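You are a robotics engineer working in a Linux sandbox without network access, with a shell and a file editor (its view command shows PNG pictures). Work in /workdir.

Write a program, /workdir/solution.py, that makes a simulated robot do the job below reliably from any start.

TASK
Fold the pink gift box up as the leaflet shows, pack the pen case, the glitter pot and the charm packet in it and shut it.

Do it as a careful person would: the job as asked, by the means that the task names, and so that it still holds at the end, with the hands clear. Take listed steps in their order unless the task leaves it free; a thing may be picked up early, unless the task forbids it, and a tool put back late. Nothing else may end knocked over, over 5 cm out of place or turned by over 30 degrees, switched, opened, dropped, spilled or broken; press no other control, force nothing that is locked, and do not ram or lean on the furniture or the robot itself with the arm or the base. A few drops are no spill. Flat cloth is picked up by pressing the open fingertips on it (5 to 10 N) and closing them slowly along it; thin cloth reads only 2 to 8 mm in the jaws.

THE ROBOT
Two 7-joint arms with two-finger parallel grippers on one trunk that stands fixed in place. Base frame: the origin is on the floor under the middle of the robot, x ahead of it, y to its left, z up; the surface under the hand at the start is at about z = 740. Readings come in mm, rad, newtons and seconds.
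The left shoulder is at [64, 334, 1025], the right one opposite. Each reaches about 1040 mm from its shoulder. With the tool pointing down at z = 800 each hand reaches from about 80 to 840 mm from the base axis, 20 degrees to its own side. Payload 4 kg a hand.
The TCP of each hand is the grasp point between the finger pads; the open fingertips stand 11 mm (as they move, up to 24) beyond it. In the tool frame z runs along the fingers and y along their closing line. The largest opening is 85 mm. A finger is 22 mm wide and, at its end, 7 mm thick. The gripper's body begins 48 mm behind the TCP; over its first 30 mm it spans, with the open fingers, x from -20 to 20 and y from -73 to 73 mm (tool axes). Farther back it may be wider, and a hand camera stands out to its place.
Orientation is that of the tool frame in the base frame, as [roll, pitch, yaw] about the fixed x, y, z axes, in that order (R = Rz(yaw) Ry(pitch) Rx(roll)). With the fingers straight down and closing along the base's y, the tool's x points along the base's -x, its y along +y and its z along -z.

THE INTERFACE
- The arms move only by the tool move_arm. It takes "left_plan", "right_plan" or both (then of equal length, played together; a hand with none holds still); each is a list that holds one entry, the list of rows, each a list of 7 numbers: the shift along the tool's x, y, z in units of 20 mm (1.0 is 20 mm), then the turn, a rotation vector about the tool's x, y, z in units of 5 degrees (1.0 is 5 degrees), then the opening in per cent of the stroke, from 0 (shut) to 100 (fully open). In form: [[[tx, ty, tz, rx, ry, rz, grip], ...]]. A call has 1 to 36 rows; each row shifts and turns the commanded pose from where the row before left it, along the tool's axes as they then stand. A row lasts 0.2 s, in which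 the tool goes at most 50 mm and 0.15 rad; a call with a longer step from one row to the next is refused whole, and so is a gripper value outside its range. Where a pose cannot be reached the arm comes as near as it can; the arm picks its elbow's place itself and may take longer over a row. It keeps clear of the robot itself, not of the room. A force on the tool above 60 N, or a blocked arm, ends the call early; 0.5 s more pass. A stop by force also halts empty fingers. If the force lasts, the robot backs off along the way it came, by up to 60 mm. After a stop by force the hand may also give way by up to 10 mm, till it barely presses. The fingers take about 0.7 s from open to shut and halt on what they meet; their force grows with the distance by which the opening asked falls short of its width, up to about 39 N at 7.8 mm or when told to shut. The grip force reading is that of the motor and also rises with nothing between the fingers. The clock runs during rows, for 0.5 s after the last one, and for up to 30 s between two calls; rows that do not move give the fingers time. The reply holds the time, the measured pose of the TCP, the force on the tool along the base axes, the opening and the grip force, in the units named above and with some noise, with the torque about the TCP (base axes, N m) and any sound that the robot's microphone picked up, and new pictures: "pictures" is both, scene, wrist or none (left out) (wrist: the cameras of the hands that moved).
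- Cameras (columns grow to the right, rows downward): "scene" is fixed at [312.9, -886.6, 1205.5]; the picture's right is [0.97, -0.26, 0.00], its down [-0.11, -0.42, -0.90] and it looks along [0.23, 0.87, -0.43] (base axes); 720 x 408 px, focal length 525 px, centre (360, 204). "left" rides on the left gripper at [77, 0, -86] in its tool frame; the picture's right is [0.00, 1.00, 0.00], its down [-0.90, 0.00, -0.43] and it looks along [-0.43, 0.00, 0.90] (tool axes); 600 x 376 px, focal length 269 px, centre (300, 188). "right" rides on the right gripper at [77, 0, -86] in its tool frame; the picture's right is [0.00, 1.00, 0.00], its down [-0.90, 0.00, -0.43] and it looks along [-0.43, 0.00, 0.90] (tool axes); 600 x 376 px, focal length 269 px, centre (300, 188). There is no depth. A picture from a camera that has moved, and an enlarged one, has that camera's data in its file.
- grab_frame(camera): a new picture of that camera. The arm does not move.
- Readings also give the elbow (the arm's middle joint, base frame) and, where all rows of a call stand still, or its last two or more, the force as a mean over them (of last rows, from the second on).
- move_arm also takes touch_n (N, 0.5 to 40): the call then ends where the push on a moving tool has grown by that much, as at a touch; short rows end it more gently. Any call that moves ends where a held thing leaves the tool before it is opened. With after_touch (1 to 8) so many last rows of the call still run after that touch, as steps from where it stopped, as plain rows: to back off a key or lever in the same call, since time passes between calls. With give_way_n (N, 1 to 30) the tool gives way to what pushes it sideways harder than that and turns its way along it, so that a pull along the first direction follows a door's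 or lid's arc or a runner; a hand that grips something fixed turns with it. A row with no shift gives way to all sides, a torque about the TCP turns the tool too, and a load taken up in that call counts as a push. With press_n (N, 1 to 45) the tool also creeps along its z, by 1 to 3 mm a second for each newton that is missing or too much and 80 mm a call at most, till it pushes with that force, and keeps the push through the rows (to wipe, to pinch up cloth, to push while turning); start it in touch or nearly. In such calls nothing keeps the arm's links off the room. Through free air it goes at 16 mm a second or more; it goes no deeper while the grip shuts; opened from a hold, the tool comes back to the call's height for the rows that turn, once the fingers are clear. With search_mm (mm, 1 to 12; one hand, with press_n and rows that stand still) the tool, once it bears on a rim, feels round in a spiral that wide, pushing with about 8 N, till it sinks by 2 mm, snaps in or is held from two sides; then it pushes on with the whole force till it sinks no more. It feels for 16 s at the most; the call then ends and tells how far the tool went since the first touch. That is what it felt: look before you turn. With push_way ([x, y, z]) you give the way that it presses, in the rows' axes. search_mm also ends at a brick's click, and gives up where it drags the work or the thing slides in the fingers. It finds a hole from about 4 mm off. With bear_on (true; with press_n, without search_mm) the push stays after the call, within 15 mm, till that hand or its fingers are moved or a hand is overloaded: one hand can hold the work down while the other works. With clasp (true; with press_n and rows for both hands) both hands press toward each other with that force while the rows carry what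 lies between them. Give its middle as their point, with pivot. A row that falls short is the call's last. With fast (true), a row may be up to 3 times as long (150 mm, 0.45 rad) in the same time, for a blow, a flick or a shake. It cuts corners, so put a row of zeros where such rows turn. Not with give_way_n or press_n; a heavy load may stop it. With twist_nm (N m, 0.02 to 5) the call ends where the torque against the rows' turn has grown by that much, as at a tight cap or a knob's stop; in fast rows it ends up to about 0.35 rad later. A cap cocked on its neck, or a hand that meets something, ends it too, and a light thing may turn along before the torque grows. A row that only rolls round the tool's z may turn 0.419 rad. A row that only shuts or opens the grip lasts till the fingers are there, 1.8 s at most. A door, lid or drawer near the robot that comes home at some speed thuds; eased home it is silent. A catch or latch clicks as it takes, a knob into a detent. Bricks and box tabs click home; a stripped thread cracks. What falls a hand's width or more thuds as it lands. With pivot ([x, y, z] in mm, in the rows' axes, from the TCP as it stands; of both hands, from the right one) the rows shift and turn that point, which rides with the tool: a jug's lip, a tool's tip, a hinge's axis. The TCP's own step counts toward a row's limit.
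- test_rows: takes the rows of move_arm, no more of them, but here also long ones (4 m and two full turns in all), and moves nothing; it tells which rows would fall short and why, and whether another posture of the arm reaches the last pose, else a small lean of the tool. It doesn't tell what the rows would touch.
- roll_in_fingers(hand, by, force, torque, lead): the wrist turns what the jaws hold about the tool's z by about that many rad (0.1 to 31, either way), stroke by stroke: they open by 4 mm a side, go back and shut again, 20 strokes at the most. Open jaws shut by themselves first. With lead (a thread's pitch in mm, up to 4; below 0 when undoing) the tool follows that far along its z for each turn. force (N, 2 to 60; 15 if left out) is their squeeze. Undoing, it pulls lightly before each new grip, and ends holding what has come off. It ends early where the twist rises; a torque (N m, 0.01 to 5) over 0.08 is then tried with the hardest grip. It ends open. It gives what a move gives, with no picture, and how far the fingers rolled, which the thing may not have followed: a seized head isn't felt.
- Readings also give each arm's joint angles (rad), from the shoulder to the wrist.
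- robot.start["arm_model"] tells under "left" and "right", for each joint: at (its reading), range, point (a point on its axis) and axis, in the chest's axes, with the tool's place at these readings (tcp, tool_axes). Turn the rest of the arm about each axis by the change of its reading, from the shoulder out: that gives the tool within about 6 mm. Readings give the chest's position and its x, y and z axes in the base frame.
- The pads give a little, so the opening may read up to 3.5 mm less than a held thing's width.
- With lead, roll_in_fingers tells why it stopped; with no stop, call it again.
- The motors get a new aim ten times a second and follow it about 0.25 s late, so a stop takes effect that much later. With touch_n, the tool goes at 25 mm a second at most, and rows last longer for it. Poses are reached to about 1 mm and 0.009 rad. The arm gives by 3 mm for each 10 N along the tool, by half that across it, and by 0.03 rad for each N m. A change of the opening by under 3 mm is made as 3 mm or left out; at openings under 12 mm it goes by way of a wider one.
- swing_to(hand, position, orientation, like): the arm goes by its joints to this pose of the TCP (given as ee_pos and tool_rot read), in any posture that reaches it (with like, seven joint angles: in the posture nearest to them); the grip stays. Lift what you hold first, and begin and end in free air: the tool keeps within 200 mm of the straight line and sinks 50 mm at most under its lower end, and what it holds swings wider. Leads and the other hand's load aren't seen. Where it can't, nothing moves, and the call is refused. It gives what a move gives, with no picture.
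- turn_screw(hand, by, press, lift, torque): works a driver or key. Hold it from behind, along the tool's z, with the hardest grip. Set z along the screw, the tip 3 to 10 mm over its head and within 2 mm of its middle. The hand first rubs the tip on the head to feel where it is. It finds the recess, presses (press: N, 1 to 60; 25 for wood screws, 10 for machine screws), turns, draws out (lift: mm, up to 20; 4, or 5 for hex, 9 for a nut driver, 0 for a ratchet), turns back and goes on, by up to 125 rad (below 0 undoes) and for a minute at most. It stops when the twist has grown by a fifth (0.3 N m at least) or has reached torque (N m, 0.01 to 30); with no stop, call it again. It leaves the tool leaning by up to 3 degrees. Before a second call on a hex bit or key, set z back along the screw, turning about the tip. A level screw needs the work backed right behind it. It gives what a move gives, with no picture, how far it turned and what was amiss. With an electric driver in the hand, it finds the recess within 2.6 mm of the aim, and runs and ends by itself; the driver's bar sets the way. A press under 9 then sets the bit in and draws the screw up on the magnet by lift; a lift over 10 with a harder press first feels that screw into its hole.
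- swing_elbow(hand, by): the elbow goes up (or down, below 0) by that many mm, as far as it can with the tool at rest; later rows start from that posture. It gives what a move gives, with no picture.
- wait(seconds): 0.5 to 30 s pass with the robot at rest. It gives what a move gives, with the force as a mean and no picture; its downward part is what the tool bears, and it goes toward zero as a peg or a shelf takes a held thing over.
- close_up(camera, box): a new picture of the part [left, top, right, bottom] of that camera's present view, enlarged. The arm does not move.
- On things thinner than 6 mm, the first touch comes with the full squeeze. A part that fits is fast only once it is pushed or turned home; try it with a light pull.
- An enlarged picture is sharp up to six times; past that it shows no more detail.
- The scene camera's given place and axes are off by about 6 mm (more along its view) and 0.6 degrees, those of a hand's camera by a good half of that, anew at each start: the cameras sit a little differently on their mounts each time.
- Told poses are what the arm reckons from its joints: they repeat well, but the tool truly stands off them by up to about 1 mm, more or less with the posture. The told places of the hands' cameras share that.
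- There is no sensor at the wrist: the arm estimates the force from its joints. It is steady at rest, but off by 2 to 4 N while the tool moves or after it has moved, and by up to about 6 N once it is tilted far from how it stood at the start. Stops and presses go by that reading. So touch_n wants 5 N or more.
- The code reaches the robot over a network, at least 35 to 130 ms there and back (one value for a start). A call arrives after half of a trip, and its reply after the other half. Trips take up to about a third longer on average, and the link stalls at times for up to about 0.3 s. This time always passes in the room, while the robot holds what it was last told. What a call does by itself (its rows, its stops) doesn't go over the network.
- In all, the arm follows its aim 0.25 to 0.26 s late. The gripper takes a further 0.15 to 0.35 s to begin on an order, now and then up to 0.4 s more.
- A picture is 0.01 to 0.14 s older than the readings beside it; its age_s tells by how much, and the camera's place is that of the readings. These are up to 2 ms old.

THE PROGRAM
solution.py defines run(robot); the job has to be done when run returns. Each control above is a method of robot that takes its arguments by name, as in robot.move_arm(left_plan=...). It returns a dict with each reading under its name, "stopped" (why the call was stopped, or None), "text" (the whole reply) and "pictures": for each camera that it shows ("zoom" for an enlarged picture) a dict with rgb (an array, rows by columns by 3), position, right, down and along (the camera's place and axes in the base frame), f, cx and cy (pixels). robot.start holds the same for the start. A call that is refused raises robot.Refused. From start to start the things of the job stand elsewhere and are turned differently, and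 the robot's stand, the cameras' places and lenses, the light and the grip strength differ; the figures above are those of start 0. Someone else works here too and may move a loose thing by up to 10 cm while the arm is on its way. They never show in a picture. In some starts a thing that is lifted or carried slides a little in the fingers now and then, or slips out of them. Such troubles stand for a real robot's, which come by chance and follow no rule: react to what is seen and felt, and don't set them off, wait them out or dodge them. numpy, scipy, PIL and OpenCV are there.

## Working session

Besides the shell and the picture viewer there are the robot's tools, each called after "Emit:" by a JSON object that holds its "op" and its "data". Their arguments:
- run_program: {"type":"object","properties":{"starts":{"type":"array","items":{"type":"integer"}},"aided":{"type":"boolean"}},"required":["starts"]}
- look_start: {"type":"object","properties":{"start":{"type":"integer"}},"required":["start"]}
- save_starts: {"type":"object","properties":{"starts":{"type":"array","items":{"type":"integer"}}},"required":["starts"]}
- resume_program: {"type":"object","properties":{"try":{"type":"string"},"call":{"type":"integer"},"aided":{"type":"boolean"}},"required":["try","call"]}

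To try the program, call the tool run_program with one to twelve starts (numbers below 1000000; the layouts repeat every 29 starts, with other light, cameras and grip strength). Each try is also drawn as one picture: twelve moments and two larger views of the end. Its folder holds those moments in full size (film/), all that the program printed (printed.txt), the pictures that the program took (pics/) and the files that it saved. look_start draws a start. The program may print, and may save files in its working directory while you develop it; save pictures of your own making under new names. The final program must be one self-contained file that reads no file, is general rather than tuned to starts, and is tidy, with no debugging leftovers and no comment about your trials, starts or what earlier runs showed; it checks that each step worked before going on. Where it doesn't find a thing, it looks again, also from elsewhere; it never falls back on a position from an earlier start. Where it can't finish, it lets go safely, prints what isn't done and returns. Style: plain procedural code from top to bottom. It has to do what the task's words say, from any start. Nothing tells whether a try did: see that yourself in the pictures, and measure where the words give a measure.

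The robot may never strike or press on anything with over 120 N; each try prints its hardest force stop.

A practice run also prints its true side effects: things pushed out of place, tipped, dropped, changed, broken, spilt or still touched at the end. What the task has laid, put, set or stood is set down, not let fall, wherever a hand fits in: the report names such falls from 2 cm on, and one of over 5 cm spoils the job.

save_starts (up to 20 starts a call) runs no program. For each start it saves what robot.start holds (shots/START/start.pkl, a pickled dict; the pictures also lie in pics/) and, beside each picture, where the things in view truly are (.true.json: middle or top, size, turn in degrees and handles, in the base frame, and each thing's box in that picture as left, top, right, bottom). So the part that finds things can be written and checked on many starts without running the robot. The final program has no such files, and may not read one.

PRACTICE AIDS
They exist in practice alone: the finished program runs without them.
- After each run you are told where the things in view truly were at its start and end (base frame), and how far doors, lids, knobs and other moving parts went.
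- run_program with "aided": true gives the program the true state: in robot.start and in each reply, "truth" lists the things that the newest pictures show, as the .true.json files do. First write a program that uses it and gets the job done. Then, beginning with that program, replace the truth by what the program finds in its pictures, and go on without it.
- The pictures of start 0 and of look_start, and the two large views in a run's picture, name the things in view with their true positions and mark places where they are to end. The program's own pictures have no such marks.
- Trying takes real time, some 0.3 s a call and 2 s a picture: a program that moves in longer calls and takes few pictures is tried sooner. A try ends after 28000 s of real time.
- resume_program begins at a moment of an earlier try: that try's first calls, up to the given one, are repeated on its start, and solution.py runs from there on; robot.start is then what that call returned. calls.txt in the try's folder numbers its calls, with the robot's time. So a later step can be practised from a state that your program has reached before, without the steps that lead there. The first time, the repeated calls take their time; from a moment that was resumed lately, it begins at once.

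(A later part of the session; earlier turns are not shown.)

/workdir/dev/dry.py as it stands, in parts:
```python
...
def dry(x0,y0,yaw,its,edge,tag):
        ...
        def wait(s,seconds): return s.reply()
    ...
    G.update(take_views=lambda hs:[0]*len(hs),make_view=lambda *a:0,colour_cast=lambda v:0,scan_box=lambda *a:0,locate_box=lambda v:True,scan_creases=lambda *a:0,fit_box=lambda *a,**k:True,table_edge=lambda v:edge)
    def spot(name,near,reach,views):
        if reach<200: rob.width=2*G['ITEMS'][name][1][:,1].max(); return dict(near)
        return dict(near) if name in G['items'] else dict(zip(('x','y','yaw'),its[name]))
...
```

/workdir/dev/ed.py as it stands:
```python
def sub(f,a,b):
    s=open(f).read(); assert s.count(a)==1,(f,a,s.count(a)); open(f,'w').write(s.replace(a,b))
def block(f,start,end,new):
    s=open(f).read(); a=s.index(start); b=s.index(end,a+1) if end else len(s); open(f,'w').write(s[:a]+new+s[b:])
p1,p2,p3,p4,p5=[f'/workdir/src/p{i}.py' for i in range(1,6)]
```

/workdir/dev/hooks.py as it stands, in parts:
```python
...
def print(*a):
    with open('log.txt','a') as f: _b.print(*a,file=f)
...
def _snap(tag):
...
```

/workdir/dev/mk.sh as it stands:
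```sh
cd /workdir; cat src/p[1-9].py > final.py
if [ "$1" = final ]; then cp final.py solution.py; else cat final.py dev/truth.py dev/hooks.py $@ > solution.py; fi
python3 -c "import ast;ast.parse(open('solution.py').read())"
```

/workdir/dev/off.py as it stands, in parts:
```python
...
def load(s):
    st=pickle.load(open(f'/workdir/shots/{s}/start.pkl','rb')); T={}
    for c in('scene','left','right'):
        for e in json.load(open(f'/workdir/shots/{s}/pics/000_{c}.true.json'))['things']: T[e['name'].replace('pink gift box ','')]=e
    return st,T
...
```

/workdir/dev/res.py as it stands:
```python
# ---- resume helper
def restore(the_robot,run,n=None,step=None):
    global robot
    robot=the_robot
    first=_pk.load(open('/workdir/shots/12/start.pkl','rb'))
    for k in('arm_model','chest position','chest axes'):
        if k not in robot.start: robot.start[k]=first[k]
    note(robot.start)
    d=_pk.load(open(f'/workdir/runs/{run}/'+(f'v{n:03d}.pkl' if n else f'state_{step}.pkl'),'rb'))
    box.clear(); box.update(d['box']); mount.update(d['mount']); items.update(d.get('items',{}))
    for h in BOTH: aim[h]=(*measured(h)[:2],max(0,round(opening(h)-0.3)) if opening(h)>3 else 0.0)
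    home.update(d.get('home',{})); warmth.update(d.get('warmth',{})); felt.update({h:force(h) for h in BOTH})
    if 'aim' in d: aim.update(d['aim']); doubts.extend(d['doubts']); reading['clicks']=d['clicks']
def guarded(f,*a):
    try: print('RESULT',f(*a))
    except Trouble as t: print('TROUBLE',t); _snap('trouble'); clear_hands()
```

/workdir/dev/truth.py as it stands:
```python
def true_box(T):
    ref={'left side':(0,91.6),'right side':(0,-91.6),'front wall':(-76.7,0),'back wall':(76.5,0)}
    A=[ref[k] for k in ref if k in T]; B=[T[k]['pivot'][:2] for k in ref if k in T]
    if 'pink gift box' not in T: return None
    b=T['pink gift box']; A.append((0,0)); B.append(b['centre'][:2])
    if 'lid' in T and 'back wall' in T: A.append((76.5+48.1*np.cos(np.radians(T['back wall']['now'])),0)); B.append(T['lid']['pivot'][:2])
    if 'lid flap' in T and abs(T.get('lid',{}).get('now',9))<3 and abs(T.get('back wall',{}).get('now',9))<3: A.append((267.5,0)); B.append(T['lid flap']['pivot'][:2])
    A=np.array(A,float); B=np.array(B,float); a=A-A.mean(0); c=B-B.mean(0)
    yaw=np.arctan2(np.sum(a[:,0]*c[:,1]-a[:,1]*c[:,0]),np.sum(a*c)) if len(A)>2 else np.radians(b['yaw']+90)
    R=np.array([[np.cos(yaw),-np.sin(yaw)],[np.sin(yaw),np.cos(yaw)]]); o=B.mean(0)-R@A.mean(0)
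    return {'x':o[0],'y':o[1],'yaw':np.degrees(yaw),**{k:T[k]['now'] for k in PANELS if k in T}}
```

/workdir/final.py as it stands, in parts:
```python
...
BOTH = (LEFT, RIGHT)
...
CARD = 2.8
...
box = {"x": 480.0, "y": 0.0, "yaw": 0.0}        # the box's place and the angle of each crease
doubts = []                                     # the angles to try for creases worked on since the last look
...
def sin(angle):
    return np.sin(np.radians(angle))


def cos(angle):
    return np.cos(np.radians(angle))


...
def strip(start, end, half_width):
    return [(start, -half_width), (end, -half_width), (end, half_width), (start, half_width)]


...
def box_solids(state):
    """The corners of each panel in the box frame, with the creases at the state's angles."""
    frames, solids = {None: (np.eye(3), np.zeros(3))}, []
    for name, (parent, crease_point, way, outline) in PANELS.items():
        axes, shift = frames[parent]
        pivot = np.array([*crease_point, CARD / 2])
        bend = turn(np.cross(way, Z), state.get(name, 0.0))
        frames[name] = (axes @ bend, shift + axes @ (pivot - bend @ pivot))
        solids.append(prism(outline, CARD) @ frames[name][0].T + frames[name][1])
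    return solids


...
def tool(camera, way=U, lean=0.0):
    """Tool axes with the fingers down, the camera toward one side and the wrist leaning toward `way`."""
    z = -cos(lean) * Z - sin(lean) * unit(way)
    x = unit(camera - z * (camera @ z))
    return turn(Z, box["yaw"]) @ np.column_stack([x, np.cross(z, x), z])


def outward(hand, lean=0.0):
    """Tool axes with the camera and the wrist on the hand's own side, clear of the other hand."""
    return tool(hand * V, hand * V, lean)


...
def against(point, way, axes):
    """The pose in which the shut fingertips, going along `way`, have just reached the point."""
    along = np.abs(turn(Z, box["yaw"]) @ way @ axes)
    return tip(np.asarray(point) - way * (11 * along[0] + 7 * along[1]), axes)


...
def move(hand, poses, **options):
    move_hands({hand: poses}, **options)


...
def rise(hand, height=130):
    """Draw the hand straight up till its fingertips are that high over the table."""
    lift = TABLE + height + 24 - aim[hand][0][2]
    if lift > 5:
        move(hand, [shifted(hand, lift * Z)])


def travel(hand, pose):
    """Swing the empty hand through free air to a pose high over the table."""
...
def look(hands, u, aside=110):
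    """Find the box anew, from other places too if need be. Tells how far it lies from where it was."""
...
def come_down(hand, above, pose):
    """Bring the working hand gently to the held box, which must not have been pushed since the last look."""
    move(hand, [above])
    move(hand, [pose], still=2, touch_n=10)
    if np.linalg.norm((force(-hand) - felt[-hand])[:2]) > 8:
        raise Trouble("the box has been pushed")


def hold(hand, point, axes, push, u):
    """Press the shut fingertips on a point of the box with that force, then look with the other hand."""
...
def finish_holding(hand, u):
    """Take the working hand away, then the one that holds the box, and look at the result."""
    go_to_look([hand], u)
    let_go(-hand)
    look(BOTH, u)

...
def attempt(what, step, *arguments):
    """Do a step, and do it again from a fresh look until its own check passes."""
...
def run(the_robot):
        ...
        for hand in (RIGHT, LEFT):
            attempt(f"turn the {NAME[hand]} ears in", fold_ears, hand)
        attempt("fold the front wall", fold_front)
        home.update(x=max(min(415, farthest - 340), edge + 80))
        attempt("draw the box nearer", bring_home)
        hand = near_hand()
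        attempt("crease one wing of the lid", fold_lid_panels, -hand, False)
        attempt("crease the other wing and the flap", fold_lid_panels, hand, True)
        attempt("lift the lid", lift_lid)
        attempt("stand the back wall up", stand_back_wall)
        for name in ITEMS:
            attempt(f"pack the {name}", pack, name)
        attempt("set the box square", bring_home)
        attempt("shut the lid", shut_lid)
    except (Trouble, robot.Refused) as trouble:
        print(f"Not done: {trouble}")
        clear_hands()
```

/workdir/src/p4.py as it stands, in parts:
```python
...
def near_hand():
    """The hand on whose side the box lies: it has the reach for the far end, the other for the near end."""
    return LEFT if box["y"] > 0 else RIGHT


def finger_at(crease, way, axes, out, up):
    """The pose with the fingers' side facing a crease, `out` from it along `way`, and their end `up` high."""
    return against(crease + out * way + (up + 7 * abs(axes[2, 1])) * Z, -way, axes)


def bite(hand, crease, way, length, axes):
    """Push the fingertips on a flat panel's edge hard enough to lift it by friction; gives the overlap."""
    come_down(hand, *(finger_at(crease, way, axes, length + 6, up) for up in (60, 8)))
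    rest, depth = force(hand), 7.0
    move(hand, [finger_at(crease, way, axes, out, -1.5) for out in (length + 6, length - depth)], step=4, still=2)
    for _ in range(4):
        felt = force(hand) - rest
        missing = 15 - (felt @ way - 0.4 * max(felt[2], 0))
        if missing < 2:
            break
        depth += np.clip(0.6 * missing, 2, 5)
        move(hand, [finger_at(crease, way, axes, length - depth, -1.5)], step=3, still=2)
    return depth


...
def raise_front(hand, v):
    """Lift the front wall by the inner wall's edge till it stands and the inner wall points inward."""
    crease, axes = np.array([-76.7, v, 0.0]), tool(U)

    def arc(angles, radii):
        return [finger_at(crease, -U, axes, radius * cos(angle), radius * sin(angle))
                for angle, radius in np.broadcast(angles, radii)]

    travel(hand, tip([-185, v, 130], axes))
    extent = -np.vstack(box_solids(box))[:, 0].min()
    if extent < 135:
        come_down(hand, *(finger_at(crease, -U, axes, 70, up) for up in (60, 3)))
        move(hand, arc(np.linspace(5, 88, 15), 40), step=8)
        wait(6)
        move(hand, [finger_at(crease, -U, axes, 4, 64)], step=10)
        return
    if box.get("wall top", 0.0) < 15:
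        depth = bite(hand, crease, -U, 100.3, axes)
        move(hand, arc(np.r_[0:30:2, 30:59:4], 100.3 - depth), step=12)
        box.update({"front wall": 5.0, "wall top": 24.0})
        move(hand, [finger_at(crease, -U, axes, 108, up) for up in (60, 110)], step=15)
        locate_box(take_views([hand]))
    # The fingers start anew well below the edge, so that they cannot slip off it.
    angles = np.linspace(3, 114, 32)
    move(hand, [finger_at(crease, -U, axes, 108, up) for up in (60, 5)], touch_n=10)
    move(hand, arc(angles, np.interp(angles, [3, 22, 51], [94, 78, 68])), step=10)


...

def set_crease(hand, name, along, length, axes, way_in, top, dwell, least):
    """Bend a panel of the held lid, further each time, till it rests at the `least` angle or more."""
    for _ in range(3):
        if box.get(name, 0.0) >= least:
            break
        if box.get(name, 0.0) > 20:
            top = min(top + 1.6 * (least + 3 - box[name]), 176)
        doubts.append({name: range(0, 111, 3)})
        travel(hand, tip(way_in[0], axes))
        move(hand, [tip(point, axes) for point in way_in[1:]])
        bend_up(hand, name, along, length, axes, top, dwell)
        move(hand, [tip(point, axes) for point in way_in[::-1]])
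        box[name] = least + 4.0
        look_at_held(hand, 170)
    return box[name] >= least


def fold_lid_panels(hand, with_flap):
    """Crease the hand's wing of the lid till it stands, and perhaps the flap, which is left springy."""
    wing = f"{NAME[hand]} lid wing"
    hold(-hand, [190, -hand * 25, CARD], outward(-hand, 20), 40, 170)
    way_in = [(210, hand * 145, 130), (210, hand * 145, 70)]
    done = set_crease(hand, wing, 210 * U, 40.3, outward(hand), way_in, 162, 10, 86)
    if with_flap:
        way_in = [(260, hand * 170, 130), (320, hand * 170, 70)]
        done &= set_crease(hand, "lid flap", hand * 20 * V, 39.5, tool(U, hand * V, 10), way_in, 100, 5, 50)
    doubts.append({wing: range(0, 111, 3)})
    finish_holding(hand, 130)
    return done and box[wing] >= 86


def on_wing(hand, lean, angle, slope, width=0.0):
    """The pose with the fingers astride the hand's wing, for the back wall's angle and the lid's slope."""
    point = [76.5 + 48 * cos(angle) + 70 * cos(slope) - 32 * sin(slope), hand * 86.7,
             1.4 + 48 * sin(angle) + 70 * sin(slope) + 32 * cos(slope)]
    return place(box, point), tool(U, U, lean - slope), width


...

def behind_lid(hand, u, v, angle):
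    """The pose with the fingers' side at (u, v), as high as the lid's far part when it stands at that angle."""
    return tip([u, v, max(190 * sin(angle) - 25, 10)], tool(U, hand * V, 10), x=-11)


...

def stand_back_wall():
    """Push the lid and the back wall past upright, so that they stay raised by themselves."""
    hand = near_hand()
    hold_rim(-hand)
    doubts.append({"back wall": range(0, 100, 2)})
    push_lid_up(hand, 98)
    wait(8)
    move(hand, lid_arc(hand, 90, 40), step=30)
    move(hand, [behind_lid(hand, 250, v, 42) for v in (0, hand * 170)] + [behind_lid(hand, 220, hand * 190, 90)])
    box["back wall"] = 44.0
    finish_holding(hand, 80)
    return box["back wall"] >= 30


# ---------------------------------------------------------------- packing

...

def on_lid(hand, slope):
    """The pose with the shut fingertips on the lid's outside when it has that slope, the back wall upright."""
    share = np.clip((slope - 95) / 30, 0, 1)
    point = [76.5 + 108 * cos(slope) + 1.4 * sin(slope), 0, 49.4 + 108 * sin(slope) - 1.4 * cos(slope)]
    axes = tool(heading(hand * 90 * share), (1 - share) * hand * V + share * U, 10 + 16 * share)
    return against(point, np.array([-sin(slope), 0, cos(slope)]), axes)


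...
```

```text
truly, at the start (base frame, mm): pink gift box middle [475.0, -72.0, 741.0], turned -125.0 degrees; pen case middle [394.0, 222.0, 749.0], turned 141.0 degrees; pink gift box inside top [476.0, -73.0, 743.0], turned -125.0 degrees; glitter pot middle [375.0, -343.0, 750.0], turned -102.0 degrees; charm packet middle [499.0, -364.0, 749.0], turned -83.0 degrees; pink gift box left front ear middle [456.0, 81.0, 741.0], turned to -0.0 degrees (shut 90.0, open 0.0); pink gift box right lid wing middle [578.0, -273.0, 741.0], turned to 0.0 degrees (shut 90.0, open 0.0); pink gift box left side middle [541.0, 22.0, 741.0], turned to 0.0 degrees (shut 90.0, open 0.0); pink gift box right back ear middle [491.0, -224.0, 741.0], turned to 0.0 degrees (shut 90.0, open 0.0); pink gift box left back ear middle [623.0, -35.0, 741.0], turned to 0.0 degrees (shut 90.0, open 0.0); pink gift box front wall middle [392.0, -15.0, 741.0], turned to -0.0 degrees (shut 90.0, open 0.0); pink gift box lid flap middle [710.0, -236.0, 741.0], turned to 0.0 degrees (shut 90.0, open 0.0); pink gift box wall top middle [369.0, 1.0, 741.0], turned to -0.0 degrees (shut 90.0, open 0.0); pink gift box lid middle [636.0, -185.0, 741.0], turned to 0.0 degrees (shut 90.0, open 0.0); folded purple t-shirt middle [780.0, -529.0, 771.0], turned -89.0 degrees; pink gift box inner wall middle [347.0, 16.0, 741.0], turned to 0.0 degrees (shut 90.0, open 0.0)
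truly, at the end (base frame, mm): pink gift box left lid wing middle [419.0, 16.0, 769.0], turned to 90.3 degrees (shut 90.0, open 0.0); pink gift box right lid wing middle [419.0, -156.0, 769.0], turned to 94.4 degrees (shut 90.0, open 0.0); pink gift box left side middle [415.0, 20.0, 766.0], turned to 91.0 degrees (shut 90.0, open 0.0); pink gift box right side middle [414.0, -162.0, 766.0], turned to 91.3 degrees (shut 90.0, open 0.0); pink gift box lid middle [422.0, -71.0, 788.0], turned to 93.8 degrees (shut 90.0, open 0.0); pink gift box wall top middle [341.0, -70.0, 789.0], turned to 91.8 degrees (shut 90.0, open 0.0); pink gift box lid flap middle [349.0, -70.0, 767.0], turned to 85.9 degrees (shut 90.0, open 0.0); pink gift box inner wall middle [345.0, -70.0, 766.0], turned to 87.4 degrees (shut 90.0, open 0.0); pink gift box front wall middle [338.0, -70.0, 766.0], turned to 89.4 degrees (shut 90.0, open 0.0); pink gift box back wall middle [492.0, -71.0, 766.0], turned to 87.5 degrees (shut 90.0, open 0.0)
truly, parts that move: pink gift box left front ear turns from 90 (shut) to 0 (open) degrees: -0 at the start, -78.3 to 159.5 on the way, 89.6 at the end; pink gift box right lid wing turns from 90 (shut) to 0 (open) degrees: 0 at the start, 0 to 158.5 on the way, 94.4 at the end; pink gift box left side turns from 90 (shut) to 0 (open) degrees: 0 at the start, -0.2 to 160.7 on the way, 91 at the end; pink gift box right back ear turns from 90 (shut) to 0 (open) degrees: 0 at the start, -78.8 to 158.7 on the way, 91 at the end; pink gift box left back ear turns from 90 (shut) to 0 (open) degrees: 0 at the start, -78.2 to 160.1 on the way, 90.7 at the end; pink gift box front wall turns from 90 (shut) to 0 (open) degrees: -0 at the start, -0 to 91.2 on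 the way, 89.4 at the end; pink gift box lid flap turns from 90 (shut) to 0 (open) degrees: 0 at the start, 0 to 103.6 on the way, 85.9 at the end; pink gift box wall top turns from 90 (shut) to 0 (open) degrees: -0 at the start, -0 to 94 on the way, 91.8 at the end

start 22: the program ran to its end; ended at 1072 s after 442 calls; force stops 0; side effects: none; picture: runs/073_start22/film.png
truly, at the start (base frame, mm): pink gift box middle [457.0, -62.0, 741.0], turned -74.0 degrees; pen case middle [486.0, 285.0, 749.0], turned 85.0 degrees; pink gift box inside top [459.0, -62.0, 743.0], turned -74.0 degrees; glitter pot middle [466.0, -262.0, 750.0], turned -76.0 degrees; charm packet middle [558.0, -234.0, 749.0], turned -64.0 degrees; pink gift box left back ear middle [522.0, 76.0, 741.0], turned to 0.0 degrees (shut 90.0, open 0.0); pink gift box left lid wing middle [620.0, 93.0, 741.0], turned to 0.0 degrees (shut 90.0, open 0.0); pink gift box left side middle [426.0, 49.0, 741.0], turned to 0.0 degrees (shut 90.0, open 0.0); pink gift box right side middle [488.0, -174.0, 741.0], turned to 0.0 degrees (shut 90.0, open 0.0); pink gift box back wall middle [554.0, -35.0, 741.0], turned to -0.0 degrees (shut 90.0, open 0.0); pink gift box right front ear middle [390.0, -201.0, 741.0], turned to -0.0 degrees (shut 90.0, open 0.0); pink gift box lid middle [646.0, -9.0, 741.0], turned to 0.0 degrees (shut 90.0, open 0.0); pink gift box right back ear middle [585.0, -146.0, 741.0], turned to 0.0 degrees (shut 90.0, open 0.0); pink gift box left front ear middle [327.0, 21.0, 741.0], turned to -0.0 degrees (shut 90.0, open 0.0); pink gift box lid flap middle [734.0, 15.0, 741.0], turned to 0.0 degrees (shut 90.0, open 0.0); pink gift box right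 lid wing middle [677.0, -110.0, 741.0], turned to 0.0 degrees (shut 90.0, open 0.0)
truly, at the end (base frame, mm): pink gift box middle [417.0, -5.0, 741.0], turned -90.0 degrees; pink gift box left lid wing middle [422.0, 82.0, 769.0], turned to 89.8 degrees (shut 90.0, open 0.0); pink gift box right lid wing middle [421.0, -91.0, 769.0], turned to 93.8 degrees (shut 90.0, open 0.0); pink gift box left side middle [418.0, 85.0, 766.0], turned to 91.4 degrees (shut 90.0, open 0.0); pink gift box right side middle [416.0, -96.0, 766.0], turned to 91.4 degrees (shut 90.0, open 0.0); pink gift box lid middle [424.0, -5.0, 787.0], turned to 94.2 degrees (shut 90.0, open 0.0); pink gift box wall top middle [343.0, -5.0, 789.0], turned to 91.8 degrees (shut 90.0, open 0.0); pink gift box lid flap middle [352.0, -5.0, 766.0], turned to 85.5 degrees (shut 90.0, open 0.0); pink gift box inner wall middle [347.0, -5.0, 766.0], turned to 87.4 degrees (shut 90.0, open 0.0); pink gift box back wall middle [495.0, -6.0, 766.0], turned to 87.5 degrees (shut 90.0, open 0.0); pink gift box front wall middle [340.0, -5.0, 766.0], turned to 89.4 degrees (shut 90.0, open 0.0)
truly, parts that move: pink gift box left back ear turns from 90 (shut) to 0 (open) degrees: 0 at the start, -77.9 to 156.7 on the way, 90.5 at the end; pink gift box left lid wing turns from 90 (shut) to 0 (open) degrees: 0 at the start, 0 to 155.9 on the way, 89.8 at the end; pink gift box left side turns from 90 (shut) to 0 (open) degrees: 0 at the start, -0.1 to 160.6 on the way, 91.4 at the end; pink gift box right side turns from 90 (shut) to 0 (open) degrees: 0 at the start, 0 to 160.7 on the way, 91.4 at the end; pink gift box back wall turns from 90 (shut) to 0 (open) degrees: -0 at the start, -0.2 to 90.6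 on the way, 87.5 at the end; pink gift box right front ear turns from 90 (shut) to 0 (open) degrees: -0 at the start, -78.3 to 158.9 on the way, 89.6 at the end; pink gift box lid turns from 90 (shut) to 0 (open) degrees: 0 at the start, -7.1 to 94.2 on the way, 94.2 at the end; pink gift box right back ear turns from 90 (shut) to 0 (open) degrees: 0 at the start, -78.3 to 157 on the way, 90.4 at the end

start 23: the program ran to its end; ended at 1064 s after 434 calls; force stops 0; side effects: none; picture: runs/073_start23/film.png
truly, at the start (base frame, mm): pink gift box middle [407.0, -58.0, 741.0], turned -82.0 degrees; pen case middle [443.0, 245.0, 749.0], turned 55.0 degrees; pink gift box inside top [409.0, -58.0, 743.0], turned -82.0 degrees; glitter pot middle [329.0, -331.0, 750.0], turned -86.0 degrees; charm packet middle [461.0, -360.0, 749.0], turned -76.0 degrees; pink gift box left back ear middle [490.0, 71.0, 741.0], turned to 0.0 degrees (shut 90.0, open 0.0); pink gift box left side middle [391.0, 57.0, 741.0], turned to 0.0 degrees (shut 90.0, open 0.0); pink gift box right side middle [424.0, -172.0, 741.0], turned to 0.0 degrees (shut 90.0, open 0.0); pink gift box right back ear middle [523.0, -158.0, 741.0], turned to 0.0 degrees (shut 90.0, open 0.0); pink gift box back wall middle [507.0, -44.0, 741.0], turned to -0.0 degrees (shut 90.0, open 0.0); pink gift box right front ear middle [322.0, -187.0, 741.0], turned to -0.0 degrees (shut 90.0, open 0.0); pink gift box left lid wing middle [589.0, 75.0, 741.0], turned to 0.0 degrees (shut 90.0, open 0.0); pink gift box left front ear middle [289.0, 42.0, 741.0], turned to -0.0 degrees (shut 90.0, open 0.0); pink gift box lid middle [601.0, -30.0, 741.0], turned to 0.0 degrees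 (shut 90.0, open 0.0); pink gift box front wall middle [307.0, -72.0, 741.0], turned to -0.0 degrees (shut 90.0, open 0.0); pink gift box right lid wing middle [619.0, -134.0, 741.0], turned to 0.0 degrees (shut 90.0, open 0.0)
truly, at the end (base frame, mm): pink gift box right lid wing middle [384.0, -143.0, 768.0], turned to 93.1 degrees (shut 90.0, open 0.0); pink gift box left lid wing middle [383.0, 30.0, 768.0], turned to 89.6 degrees (shut 90.0, open 0.0); pink gift box right side middle [379.0, -148.0, 766.0], turned to 91.0 degrees (shut 90.0, open 0.0); pink gift box left side middle [378.0, 34.0, 766.0], turned to 91.4 degrees (shut 90.0, open 0.0); pink gift box lid middle [386.0, -57.0, 787.0], turned to 94.5 degrees (shut 90.0, open 0.0); pink gift box wall top middle [305.0, -58.0, 789.0], turned to 91.7 degrees (shut 90.0, open 0.0); pink gift box inner wall middle [309.0, -58.0, 766.0], turned to 87.4 degrees (shut 90.0, open 0.0); pink gift box front wall middle [302.0, -58.0, 766.0], turned to 89.4 degrees (shut 90.0, open 0.0); pink gift box back wall middle [456.0, -57.0, 766.0], turned to 87.6 degrees (shut 90.0, open 0.0)
truly, parts that move: pink gift box left back ear turns from 90 (shut) to 0 (open) degrees: 0 at the start, -78.1 to 159.7 on the way, 90.7 at the end; pink gift box left side turns from 90 (shut) to 0 (open) degrees: 0 at the start, -0.1 to 160.7 on the way, 91.4 at the end; pink gift box right side turns from 90 (shut) to 0 (open) degrees: 0 at the start, -0.1 to 161 on the way, 91 at the end; pink gift box right back ear turns from 90 (shut) to 0 (open) degrees: 0 at the start, -78.9 to 158.9 on the way, 90.8 at the end; pink gift box back wall turns from 90 (shut) to 0 (open) degrees: -0 at the start, -0.2 to 90.6 on the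 way, 87.6 at the end; pink gift box right front ear turns from 90 (shut) to 0 (open) degrees: -0 at the start, -78.9 to 157.8 on the way, 89.6 at the end; pink gift box left lid wing turns from 90 (shut) to 0 (open) degrees: 0 at the start, 0 to 155.9 on the way, 89.6 at the end; pink gift box left front ear turns from 90 (shut) to 0 (open) degrees: -0 at the start, -78.1 to 160.8 on the way, 89.6 at the end

start 24: the program ran to its end; ended at 1058 s after 441 calls; force stops 0; side effects: none; picture: runs/073_start24/film.png
truly, at the start (base frame, mm): pink gift box middle [393.0, 10.0, 741.0], turned -68.0 degrees; pen case middle [389.0, 341.0, 749.0], turned 55.0 degrees; pink gift box inside top [395.0, 10.0, 743.0], turned -68.0 degrees; glitter pot middle [332.0, -256.0, 750.0], turned -87.0 degrees; charm packet middle [449.0, -253.0, 749.0], turned -96.0 degrees; pink gift box right side middle [437.0, -98.0, 741.0], turned to 0.0 degrees (shut 90.0, open 0.0); pink gift box left lid wing middle [539.0, 181.0, 741.0], turned to 0.0 degrees (shut 90.0, open 0.0); pink gift box left back ear middle [444.0, 154.0, 741.0], turned to 0.0 degrees (shut 90.0, open 0.0); pink gift box right back ear middle [529.0, -60.0, 741.0], turned to 0.0 degrees (shut 90.0, open 0.0); pink gift box right front ear middle [341.0, -136.0, 741.0], turned to -0.0 degrees (shut 90.0, open 0.0); pink gift box lid middle [576.0, 83.0, 741.0], turned to 0.0 degrees (shut 90.0, open 0.0); pink gift box back wall middle [487.0, 47.0, 741.0], turned to -0.0 degrees (shut 90.0, open 0.0); pink gift box lid flap middle [660.0, 116.0, 741.0], turned to 0.0 degrees (shut 90.0, open 0.0); pink gift box left side middle [350.0, 117.0, 741.0], turned to 0.0 degrees (shut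 90.0, open 0.0); pink gift box right lid wing middle [618.0, -14.0, 741.0], turned to 0.0 degrees (shut 90.0, open 0.0); pink gift box front wall middle [300.0, -28.0, 741.0], turned to -0.0 degrees (shut 90.0, open 0.0)
truly, at the end (base frame, mm): pink gift box right lid wing middle [370.0, -78.0, 769.0], turned to 89.9 degrees (shut 90.0, open 0.0); pink gift box left lid wing middle [368.0, 95.0, 769.0], turned to 93.5 degrees (shut 90.0, open 0.0); pink gift box right side middle [365.0, -82.0, 766.0], turned to 91.4 degrees (shut 90.0, open 0.0); pink gift box left side middle [363.0, 100.0, 766.0], turned to 90.9 degrees (shut 90.0, open 0.0); pink gift box lid middle [371.0, 9.0, 787.0], turned to 94.3 degrees (shut 90.0, open 0.0); pink gift box wall top middle [291.0, 8.0, 789.0], turned to 92.1 degrees (shut 90.0, open 0.0); pink gift box lid flap middle [299.0, 8.0, 765.0], turned to 85.4 degrees (shut 90.0, open 0.0); pink gift box inner wall middle [294.0, 8.0, 766.0], turned to 87.0 degrees (shut 90.0, open 0.0); pink gift box back wall middle [442.0, 9.0, 766.0], turned to 87.6 degrees (shut 90.0, open 0.0); pink gift box front wall middle [287.0, 8.0, 766.0], turned to 89.4 degrees (shut 90.0, open 0.0)
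truly, parts that move: pink gift box right side turns from 90 (shut) to 0 (open) degrees: 0 at the start, -0.2 to 161 on the way, 91.4 at the end; pink gift box left lid wing turns from 90 (shut) to 0 (open) degrees: 0 at the start, 0 to 156.9 on the way, 93.5 at the end; pink gift box left back ear turns from 90 (shut) to 0 (open) degrees: 0 at the start, -78.9 to 159.4 on the way, 90.9 at the end; pink gift box right back ear turns from 90 (shut) to 0 (open) degrees: 0 at the start, -78.9 to 158.8 on the way, 90.8 at the end; pink gift box right front ear turns from 90 (shut) to 0 (open) degrees: -0 at the start, -78.8 to 161 on the way, 89.6 at the end; pink gift box lid turns from 90 (shut) to 0 (open) degrees: 0 at the start, -1.4 to 94.3 on the way, 94.3 at the end; pink gift box back wall turns from 90 (shut) to 0 (open) degrees: -0 at the start, -0.7 to 90.6 on the way, 87.6 at the end; pink gift box lid flap turns from 90 (shut) to 0 (open) degrees: 0 at the start, 0 to 106 on the way, 85.4 at the end

start 25: the program ran to its end; ended at 1087 s after 437 calls; force stops 0; side effects: none; picture: runs/073_start25/film.png
truly, at the start (base frame, mm): pink gift box middle [461.0, 40.0, 741.0], turned -106.0 degrees; pen case middle [417.0, 382.0, 749.0], turned -99.0 degrees; pink gift box inside top [463.0, 40.0, 743.0], turned -106.0 degrees; glitter pot middle [381.0, -184.0, 750.0], turned -90.0 degrees; charm packet middle [492.0, -218.0, 749.0], turned -113.0 degrees; pink gift box right back ear middle [526.0, -98.0, 741.0], turned to 0.0 degrees (shut 90.0, open 0.0); pink gift box left side middle [493.0, 151.0, 741.0], turned to 0.0 degrees (shut 90.0, open 0.0); pink gift box right lid wing middle [624.0, -116.0, 741.0], turned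 to 0.0 degrees (shut 90.0, open 0.0); pink gift box right side middle [429.0, -71.0, 741.0], turned to 0.0 degrees (shut 90.0, open 0.0); pink gift box left front ear middle [394.0, 179.0, 741.0], turned to -0.0 degrees (shut 90.0, open 0.0); pink gift box left back ear middle [589.0, 124.0, 741.0], turned to 0.0 degrees (shut 90.0, open 0.0); pink gift box back wall middle [558.0, 12.0, 741.0], turned to -0.0 degrees (shut 90.0, open 0.0); pink gift box lid middle [650.0, -14.0, 741.0], turned to 0.0 degrees (shut 90.0, open 0.0); pink gift box front wall middle [364.0, 68.0, 741.0], turned to -0.0 degrees (shut 90.0, open 0.0); pink gift box right front ear middle [331.0, -43.0, 741.0], turned to -0.0 degrees (shut 90.0, open 0.0); pink gift box wall top middle [338.0, 75.0, 741.0], turned to -0.0 degrees (shut 90.0, open 0.0)
truly, at the end (base frame, mm): pink gift box left lid wing middle [417.0, 124.0, 768.0], turned to 93.8 degrees (shut 90.0, open 0.0); pink gift box right lid wing middle [420.0, -49.0, 768.0], turned to 90.3 degrees (shut 90.0, open 0.0); pink gift box left side middle [412.0, 129.0, 766.0], turned to 90.7 degrees (shut 90.0, open 0.0); pink gift box right side middle [416.0, -53.0, 766.0], turned to 90.4 degrees (shut 90.0, open 0.0); pink gift box lid middle [421.0, 38.0, 787.0], turned to 94.6 degrees (shut 90.0, open 0.0); pink gift box wall top middle [340.0, 37.0, 789.0], turned to 92.1 degrees (shut 90.0, open 0.0); pink gift box inner wall middle [344.0, 37.0, 766.0], turned to 87.1 degrees (shut 90.0, open 0.0); pink gift box lid flap middle [349.0, 37.0, 764.0], turned to 85.1 degrees (shut 90.0, open 0.0); pink gift box back wall middle [492.0, 40.0, 766.0], turned to 87.6 degrees (shut 90.0, open 0.0); pink gift box front wall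 middle [337.0, 37.0, 766.0], turned to 89.4 degrees (shut 90.0, open 0.0)
truly, parts that move: pink gift box right back ear turns from 90 (shut) to 0 (open) degrees: 0 at the start, -78.4 to 158.2 on the way, 90.1 at the end; pink gift box left side turns from 90 (shut) to 0 (open) degrees: 0 at the start, -0.1 to 160.8 on the way, 90.7 at the end; pink gift box right lid wing turns from 90 (shut) to 0 (open) degrees: 0 at the start, 0 to 156 on the way, 90.3 at the end; pink gift box right side turns from 90 (shut) to 0 (open) degrees: 0 at the start, -0.1 to 160.8 on the way, 90.4 at the end; pink gift box left front ear turns from 90 (shut) to 0 (open) degrees: -0 at the start, -78.5 to 159.3 on the way, 89.6 at the end; pink gift box left back ear turns from 90 (shut) to 0 (open) degrees: 0 at the start, -78.4 to 157.3 on the way, 89.9 at the end; pink gift box back wall turns from 90 (shut) to 0 (open) degrees: -0 at the start, -0.2 to 90.6 on the way, 87.6 at the end; pink gift box lid turns from 90 (shut) to 0 (open) degrees: 0 at the start, -6.9 to 94.6 on the way, 94.6 at the end

start 26: the program ran to its end; ended at 1089 s after 438 calls; force stops 0; side effects: none; picture: runs/073_start26/film.png
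truly, at the start (base frame, mm): pink gift box middle [472.0, -41.0, 741.0], turned -55.0 degrees; pen case middle [362.0, 217.0, 749.0], turned 146.0 degrees; pink gift box inside top [473.0, -40.0, 743.0], turned -55.0 degrees; glitter pot middle [408.0, -363.0, 750.0], turned -104.0 degrees; charm packet middle [485.0, -337.0, 749.0], turned -106.0 degrees; pink gift box left side middle [406.0, 54.0, 741.0], turned to 0.0 degrees (shut 90.0, open 0.0); pink gift box left back ear middle [489.0, 111.0, 741.0], turned to 0.0 degrees (shut 90.0, open 0.0); pink gift box back wall middle [555.0, 16.0, 741.0], turned to -0.0 degrees (shut 90.0, open 0.0); pink gift box left front ear middle [322.0, -4.0, 741.0], turned to -0.0 degrees (shut 90.0, open 0.0); pink gift box front wall middle [389.0, -98.0, 741.0], turned to -0.0 degrees (shut 90.0, open 0.0); pink gift box left lid wing middle [576.0, 159.0, 741.0], turned to 0.0 degrees (shut 90.0, open 0.0); pink gift box lid middle [633.0, 71.0, 741.0], turned to 0.0 degrees (shut 90.0, open 0.0); pink gift box right front ear middle [453.0, -194.0, 741.0], turned to -0.0 degrees (shut 90.0, open 0.0); pink gift box wall top middle [366.0, -114.0, 741.0], turned to -0.0 degrees (shut 90.0, open 0.0); pink gift box right side middle [538.0, -136.0, 741.0], turned to 0.0 degrees (shut 90.0, open 0.0); pink gift box right back ear middle [620.0, -79.0, 741.0], turned to 0.0 degrees (shut 90.0, open 0.0)
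truly, at the end (base frame, mm): pink gift box left lid wing middle [420.0, 35.0, 769.0], turned to 89.9 degrees (shut 90.0, open 0.0); pink gift box left side middle [416.0, 39.0, 766.0], turned to 91.1 degrees (shut 90.0, open 0.0); pink gift box right side middle [415.0, -143.0, 766.0], turned to 91.4 degrees (shut 90.0, open 0.0); pink gift box lid middle [423.0, -52.0, 787.0], turned to 94.2 degrees (shut 90.0, open 0.0); pink gift box wall top middle [342.0, -52.0, 789.0], turned to 91.7 degrees (shut 90.0, open 0.0); pink gift box lid flap middle [350.0, -52.0, 766.0], turned to 85.5 degrees (shut 90.0, open 0.0); pink gift box inner wall middle [346.0, -52.0, 766.0], turned to 87.5 degrees (shut 90.0, open 0.0); pink gift box back wall middle [493.0, -52.0, 766.0], turned to 87.6 degrees (shut 90.0, open 0.0); pink gift box front wall middle [339.0, -52.0, 766.0], turned to 89.4 degrees (shut 90.0, open 0.0)
truly, parts that move: pink gift box left side turns from 90 (shut) to 0 (open) degrees: 0 at the start, -0.2 to 160.5 on the way, 91.1 at the end; pink gift box left back ear turns from 90 (shut) to 0 (open) degrees: 0 at the start, -77.6 to 159 on the way, 90.6 at the end; pink gift box back wall turns from 90 (shut) to 0 (open) degrees: -0 at the start, -0.2 to 90.7 on the way, 87.6 at the end; pink gift box left front ear turns from 90 (shut) to 0 (open) degrees: -0 at the start, -77.7 to 159.7 on the way, 89.6 at the end; pink gift box front wall turns from 90 (shut) to 0 (open) degrees: -0 at the start, -0 to 90.9 on the way, 89.4 at the end; pink gift box left lid wing turns from 90 (shut) to 0 (open) degrees: 0 at the start, 0 to 156.4 on the way, 89.9 at the end; pink gift box lid turns from 90 (shut) to 0 (open) degrees: 0 at the start, -6.6 to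 94.2 on the way, 94.2 at the end; pink gift box right front ear turns from 90 (shut) to 0 (open) degrees: -0 at the start, -78.8 to 161.2 on the way, 89.6 at the end
```

```bash
cd /workdir; for d in runs/073*; do echo "$d: $(cat $d/printed.txt | cut -c1-200)"; done; ls runs/073_start15/film runs/073_start15/pics | tail -42 | tr '\n' ' '
```

```text
runs/073_start15: 
runs/073_start16: 
runs/073_start17: 
runs/073_start18: 
runs/073_start19: 
runs/073_start20: 
runs/073_start21: 
runs/073_start22: 
runs/073_start23: 
runs/073_start24: 
runs/073_start25: 
runs/073_start26: 
415_right.json 415_right.png 421_right.json 421_right.png 423_right.json 423_right.png 425_right.json 425_right.png 427_right.json 427_right.png 429_right.json 429_right.png 436_left.json 436_left.png 441_right.json 441_right.png 443_right.json 443_right.png 444_left.json 444_left.png 448_right.json 448_right.png 451_right.json 451_right.png 458_left.json 458_left.png 463_right.json 463_right.png 465_right.json 465_right.png 466_left.json 466_left.png 477_right.json 477_right.png 503_left.json 503_left.png 504_right.json 504_right.png 505_left.json 505_left.png 506_right.json 506_right.png 
```

```bash
cd /workdir && cat > dev/endpics.py <<'E'
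import sys,glob,cv2,numpy as np,os
rows=[]
for d in sorted(glob.glob(f'/workdir/runs/{sys.argv[1]}_*')):
    f=sorted(glob.glob(d+'/pics/*.png'),key=lambda p:int(os.path.basename(p).split('_')[0]))
    ims=[cv2.resize(cv2.imread(p)[40:340,110:490],None,fx=.62,fy=.62,interpolation=cv2.INTER_AREA) for p in (f[-7],f[-1])]
    im=np.hstack(ims); cv2.putText(im,d.split('start')[-1],(4,16),0,.6,(0,255,255),2); rows.append(im)
while len(rows)%3: rows.append(rows[0]*0)
cv2.imwrite('/workdir/pics/a.png',np.vstack([np.hstack(rows[i:i+3]) for i in range(0,len(rows),3)]))
E
python3 dev/endpics.py 073
```

```text
(no output)
```

View /workdir/pics/a.png

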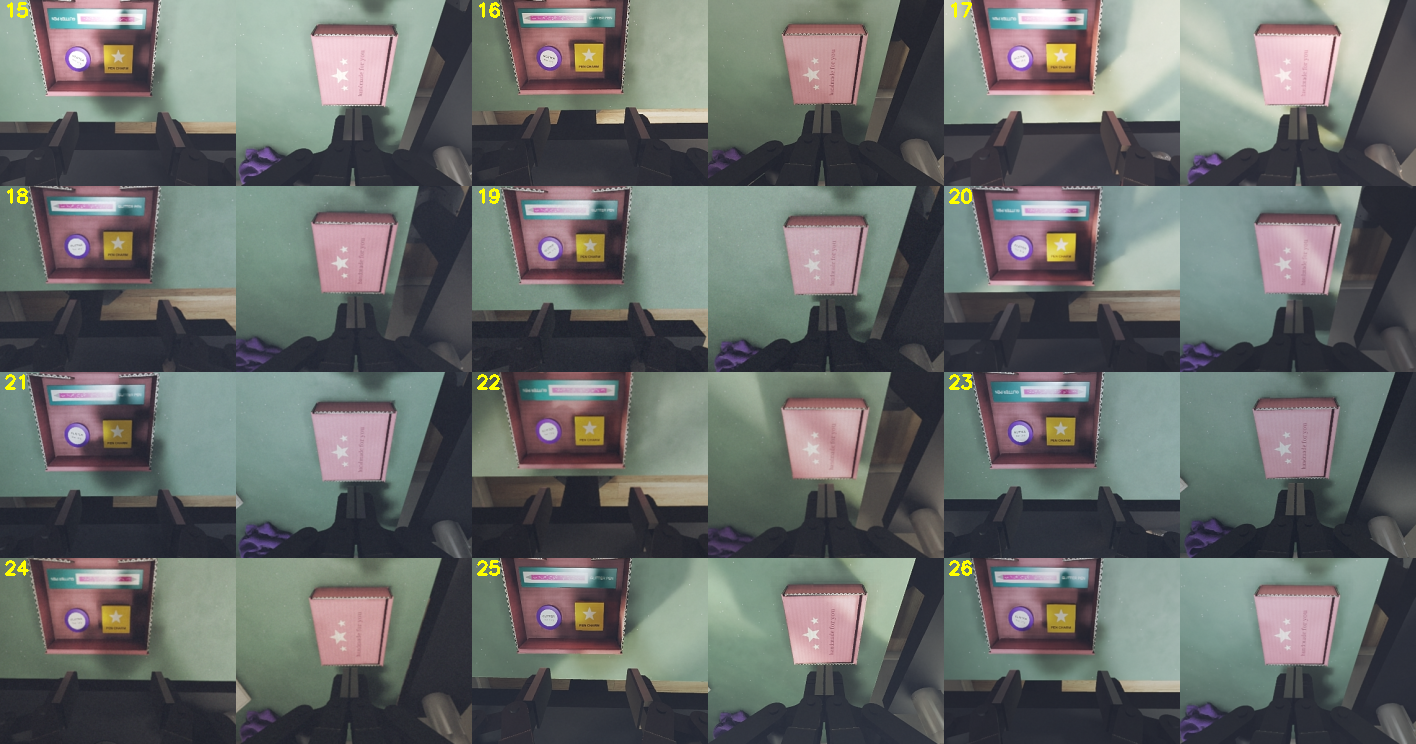

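```bash
cd /workdir && python3 - <<'E'
exec(open('/workdir/dev/ed.py').read())
sub(p1,'''    """The corners of each panel in the box frame, with the creases at the state's angles."""''','''    """The corners of each panel in the box frame, with the creases at the state's angles.

    A box that is tipped lies on its back wall and its lid, with the tray in the air."""''')
sub(p1,'''frames[name][1])
    return solids''','''frames[name][1])
    axes, shift = frames["back wall" if state.get("tipped") else None]
    return [(solid - shift) @ axes for solid in solids]''')
block(p4,'def on_wing','def behind_lid','')
s=open(p4).read()
a=s.index('def behind_lid'); b=s.index('def stand_back_wall'); c=s.index('# ---------------------------------------------------------------- packing')
moved=s[a:b]
s=s[:a]+'''def set_upright():
    """Rock the tipped box back onto its base, with the fingers behind the front wall's top."""
    hand = -near_hand()
    stages = np.linspace(box["back wall"] + 32, 22, 14)
    arc = [against([76.5 - 154 * cos(angle), 0, 154 * sin(angle) - 14], -U, outward(hand)) for angle in stages]
    above = (arc[0][0] + 80 * Z, *arc[0][1:])
    doubt_back_wall()
    if box["tipped"]:
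        travel(hand, above)
        move(hand, arc[:1], touch_n=10)
        move(hand, arc[1:], step=5, still=1)
        rise(hand, 200)
    look(BOTH, 70)
    return not box["tipped"]


'''+s[c:]
s=s.replace('def on_lid(hand, slope):',moved+'def on_lid(hand, slope):')
open(p4,'w').write(s)
sub(p4,'''def set_crease(''','''def doubt_back_wall():
    doubts.append({"tipped": (0, 1), "back wall": range(0, 70, 4)})


def fold_back_wall():
    """Fold the back wall against the ears, by holding it down and tipping the tray up to it.

    Lifting the lid instead would bend the lid's own crease, which is the weaker. The box stays tipped."""
    hand, crease, axes = -near_hand(), np.array([76.5, 0, 0]), tool(U)
    box["tipped"] = 1
    hold(-hand, [104, 0, CARD], tool(-hand * V, U - 0.4 * hand * V, 34), 30, 0)
    doubt_back_wall()
    travel(hand, finger_at(crease, -U, axes, 175, 150))
    come_down(hand, *(finger_at(crease, -U, axes, 165, up) for up in (70, 20)))
    if box.get("back wall", 0.0) < 15:
        move(hand, finger_arc(crease, axes, np.linspace(8, 60, 27), 150), step=6, still=8)
        move(hand, [finger_at(crease, -U, axes, 168, up) for up in (100, 20)], step=12)
    angles = np.linspace(10, 91, 28)
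    move(hand, finger_arc(crease, axes, angles, np.interp(angles, [10, 40], [147, 138])), step=10)
    wait(8)
    move(hand, finger_arc(crease, axes, np.linspace(85, 30, 12), np.linspace(138, 165, 12)), step=15)
    rise(hand, 200)
    finish_holding(hand, 70)
    return box["back wall"] >= 32


def set_crease(''')
sub(p4,'''def bite(hand''','''def finger_arc(crease, axes, angles, radii):
    """The poses in which the fingers go up and round a crease that lies across the box, from before it."""
    return [finger_at(crease, -U, axes, radius * cos(angle), radius * sin(angle))
            for angle, radius in np.broadcast(angles, radii)]


def bite(hand''')
sub(p4,'''tool(U)

    def arc(angles, radii):
        return [finger_at(crease, -U, axes, radius * cos(angle), radius * sin(angle))
                for angle, radius in np.broadcast(angles, radii)]

''','''tool(U)
''')
s=open(p4).read(); s=s.replace('move(hand, arc(np.','move(hand, finger_arc(crease, axes, np.').replace('move(hand, arc(angles','move(hand, finger_arc(crease, axes, angles'); open(p4,'w').write(s)
sub(p4,'''    hold(-hand, [190, -hand * 25, CARD]''','''    box["tipped"] = 1
    hold(-hand, [190, -hand * 25, CARD]''')
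sub(p5,'''        hand = near_hand()
''','''        attempt("fold the back wall", fold_back_wall)
        hand = near_hand()
''')
sub(p5,'''        attempt("lift the lid", lift_lid)
        attempt("stand the back wall up", stand_back_wall)
''','''        attempt("set the box upright", set_upright)
''')
E
cat > dev/callno.py <<'E'
import sys,pickle
run,step=sys.argv[1:3]
t=pickle.load(open(f'/workdir/runs/{run}/state_{step}.pkl','rb'))['t']
for l in open(f'/workdir/runs/{run}/calls.txt'):
    w=l.split()
    if w[0].isdigit() and abs(float(w[1])-t)<0.6: print(t,l.strip())
E
python3 dev/callno.py 070_start93 crease_one_wing_of_the_lid
cat > dev/x6.py <<'E'
def run(r):
    global _SNAP
    _SNAP=('fold_back_wall','set_upright')
    restore(r,'070_start93',step='crease_one_wing_of_the_lid')
    guarded(fold_back_wall); print(box['tipped'],box['back wall']); _snap('end')
E
bash dev/mk.sh dev/res.py dev/x6.py; sed -i 's/def spot(name,near,reach,views):/def spot(name,near,reach,views):\n        if reach==60: return None/' dev/dry.py; timeout 300 python3 dev/dry.py 6 2 2>&1 | tail -30 | cut -c1-900
```

```text
518.5 215 518.5 s swing_to
518.5 216 518.6 s grab_frame
518.5 217 518.8 s grab_frame
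Not done: 'back wall'
6 (594.0, 44.0, -24.0) calls 215 {'fold_front/roll_inner_wall:-1:gap': 14}
Not done: 'back wall'
2 (547.0, -166.0, 30.0) calls 215 {'bring_home/slide_by_wall~:1:roll': 8, 'bring_home/slide_by_wall:1:roll': 8, 'fold_front/roll_inner_wall:1:gap': 14}
```

```bash
cd /workdir && python3 - <<'E'
exec(open('/workdir/dev/ed.py').read())
sub(p4,'''    rise(hand, 200)
    finish_holding(hand, 70)''','''    rise(hand, 200)
    box["back wall"] = 44.0
    finish_holding(hand, 70)''')
sub(p4,'''        rise(hand, 200)
    look(BOTH, 70)''','''        rise(hand, 200)
        box["tipped"] = 0
    look(BOTH, 70)''')
E
bash dev/mk.sh dev/res.py dev/x6.py; timeout 500 python3 dev/dry.py 6 2 3 2>&1 | tail -30 | cut -c1-900
```

```text
Not done: 'lid'
6 (594.0, 44.0, -24.0) calls 352 {'fold_front/roll_inner_wall:-1:gap': 14}
Not done: 'lid'
2 (547.0, -166.0, 30.0) calls 352 {'bring_home/slide_by_wall~:1:roll': 8, 'bring_home/slide_by_wall:1:roll': 8, 'fold_front/roll_inner_wall:1:gap': 14}
Not done: 'lid'
3 (399.0, -90.0, 6.0) calls 352 {'fold_ears/bend_ear:-1:near': 277, 'fold_front/roll_inner_wall:1:gap': 14, 'fold_front/press_tabs:-1:near': 277}
```

Emit:
{"op": "resume_program", "data": {"try": "070_start93", "call": 217, "aided": true}}

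```text
start 93: the program ran to its end; ended at 596 s after 29 calls; force stops 0; side effects: none; picture: runs/074_start93/film.png
truly, at the start (base frame, mm): pink gift box middle [594.0, 44.0, 741.0], turned -114.0 degrees; pen case middle [573.0, 338.0, 749.0], turned -44.0 degrees; pink gift box inside top [595.0, 43.0, 743.0], turned -114.0 degrees; glitter pot middle [467.0, -228.0, 750.0], turned -118.0 degrees; charm packet middle [594.0, -262.0, 749.0], turned -88.0 degrees; pink gift box left front ear middle [546.0, 191.0, 741.0], turned to -0.0 degrees (shut 90.0, open 0.0); pink gift box wall top middle [476.0, 95.0, 741.0], turned to -0.0 degrees (shut 90.0, open 0.0); pink gift box front wall middle [501.0, 84.0, 741.0], turned to -0.0 degrees (shut 90.0, open 0.0); pink gift box inner wall middle [451.0, 106.0, 741.0], turned to 0.0 degrees (shut 90.0, open 0.0); pink gift box left side middle [640.0, 150.0, 741.0], turned to 0.0 degrees (shut 90.0, open 0.0); pink gift box right front ear middle [453.0, -21.0, 741.0], turned to -0.0 degrees (shut 90.0, open 0.0); pink gift box left back ear middle [732.0, 110.0, 741.0], turned to 0.0 degrees (shut 90.0, open 0.0); pink gift box right side middle [547.0, -62.0, 741.0], turned to 0.0 degrees (shut 90.0, open 0.0); pink gift box back wall middle [686.0, 4.0, 741.0], turned to -0.0 degrees (shut 90.0, open 0.0); pink gift box right back ear middle [639.0, -102.0, 741.0], turned to 0.0 degrees (shut 90.0, open 0.0); pink gift box right lid wing middle [734.0, -132.0, 741.0], turned to 0.0 degrees (shut 90.0, open 0.0)
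truly, at the end (base frame, mm): pink gift box middle [448.0, 44.0, 794.0], turned -90.0 degrees; pen case middle [573.0, 338.0, 749.0], turned -44.0 degrees; pink gift box inside top [450.0, 44.0, 793.0], turned -90.0 degrees; glitter pot middle [467.0, -228.0, 750.0], turned -118.0 degrees; charm packet middle [594.0, -262.0, 749.0], turned -88.0 degrees; pink gift box wall top middle [427.0, 44.0, 879.0], turned to 92.0 degrees (shut 90.0, open 0.0); pink gift box left side middle [464.0, 135.0, 811.0], turned to 91.2 degrees (shut 90.0, open 0.0); pink gift box front wall middle [408.0, 44.0, 864.0], turned to 89.4 degrees (shut 90.0, open 0.0); pink gift box right side middle [465.0, -47.0, 811.0], turned to 91.3 degrees (shut 90.0, open 0.0); pink gift box left back ear middle [517.0, 108.0, 762.0], turned to 92.1 degrees (shut 90.0, open 0.0); pink gift box right back ear middle [517.0, -20.0, 762.0], turned to 92.6 degrees (shut 90.0, open 0.0); pink gift box back wall middle [529.0, 44.0, 741.0], turned to 42.8 degrees (shut 90.0, open 0.0); pink gift box left lid wing middle [627.0, 150.0, 742.0], turned to 0.1 degrees (shut 90.0, open 0.0); pink gift box right lid wing middle [627.0, -61.0, 742.0], turned to 0.0 degrees (shut 90.0, open 0.0); pink gift box lid middle [624.0, 45.0, 742.0], turned to -0.0 degrees (shut 90.0, open 0.0); pink gift box lid flap middle [715.0, 45.0, 742.0], turned to -0.0 degrees (shut 90.0, open 0.0)
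truly, parts that move: pink gift box left front ear turns from 90 (shut) to 0 (open) degrees: -0 at the start, -77.6 to 159.3 on the way, 89.6 at the end; pink gift box wall top turns from 90 (shut) to 0 (open) degrees: -0 at the start, -0 to 98 on the way, 92 at the end; pink gift box front wall turns from 90 (shut) to 0 (open) degrees: -0 at the start, -0 to 90.7 on the way, 89.4 at the end; pink gift box inner wall turns from 90 (shut) to 0 (open) degrees: 0 at the start, -0.2 to 109.4 on the way, 87.1 at the end; pink gift box left side turns from 90 (shut) to 0 (open) degrees: 0 at the start, -0.2 to 160.5 on the way, 91.2 at the end; pink gift box right front ear turns from 90 (shut) to 0 (open) degrees: -0 at the start, -77.1 to 159.1 on the way, 89.6 at the end; pink gift box left back ear turns from 90 (shut) to 0 (open) degrees: 0 at the start, -77.5 to 158.3 on the way, 92.1 at the end; pink gift box right side turns from 90 (shut) to 0 (open) degrees: 0 at the start, -0.1 to 160.4 on the way, 91.3 at the end
```

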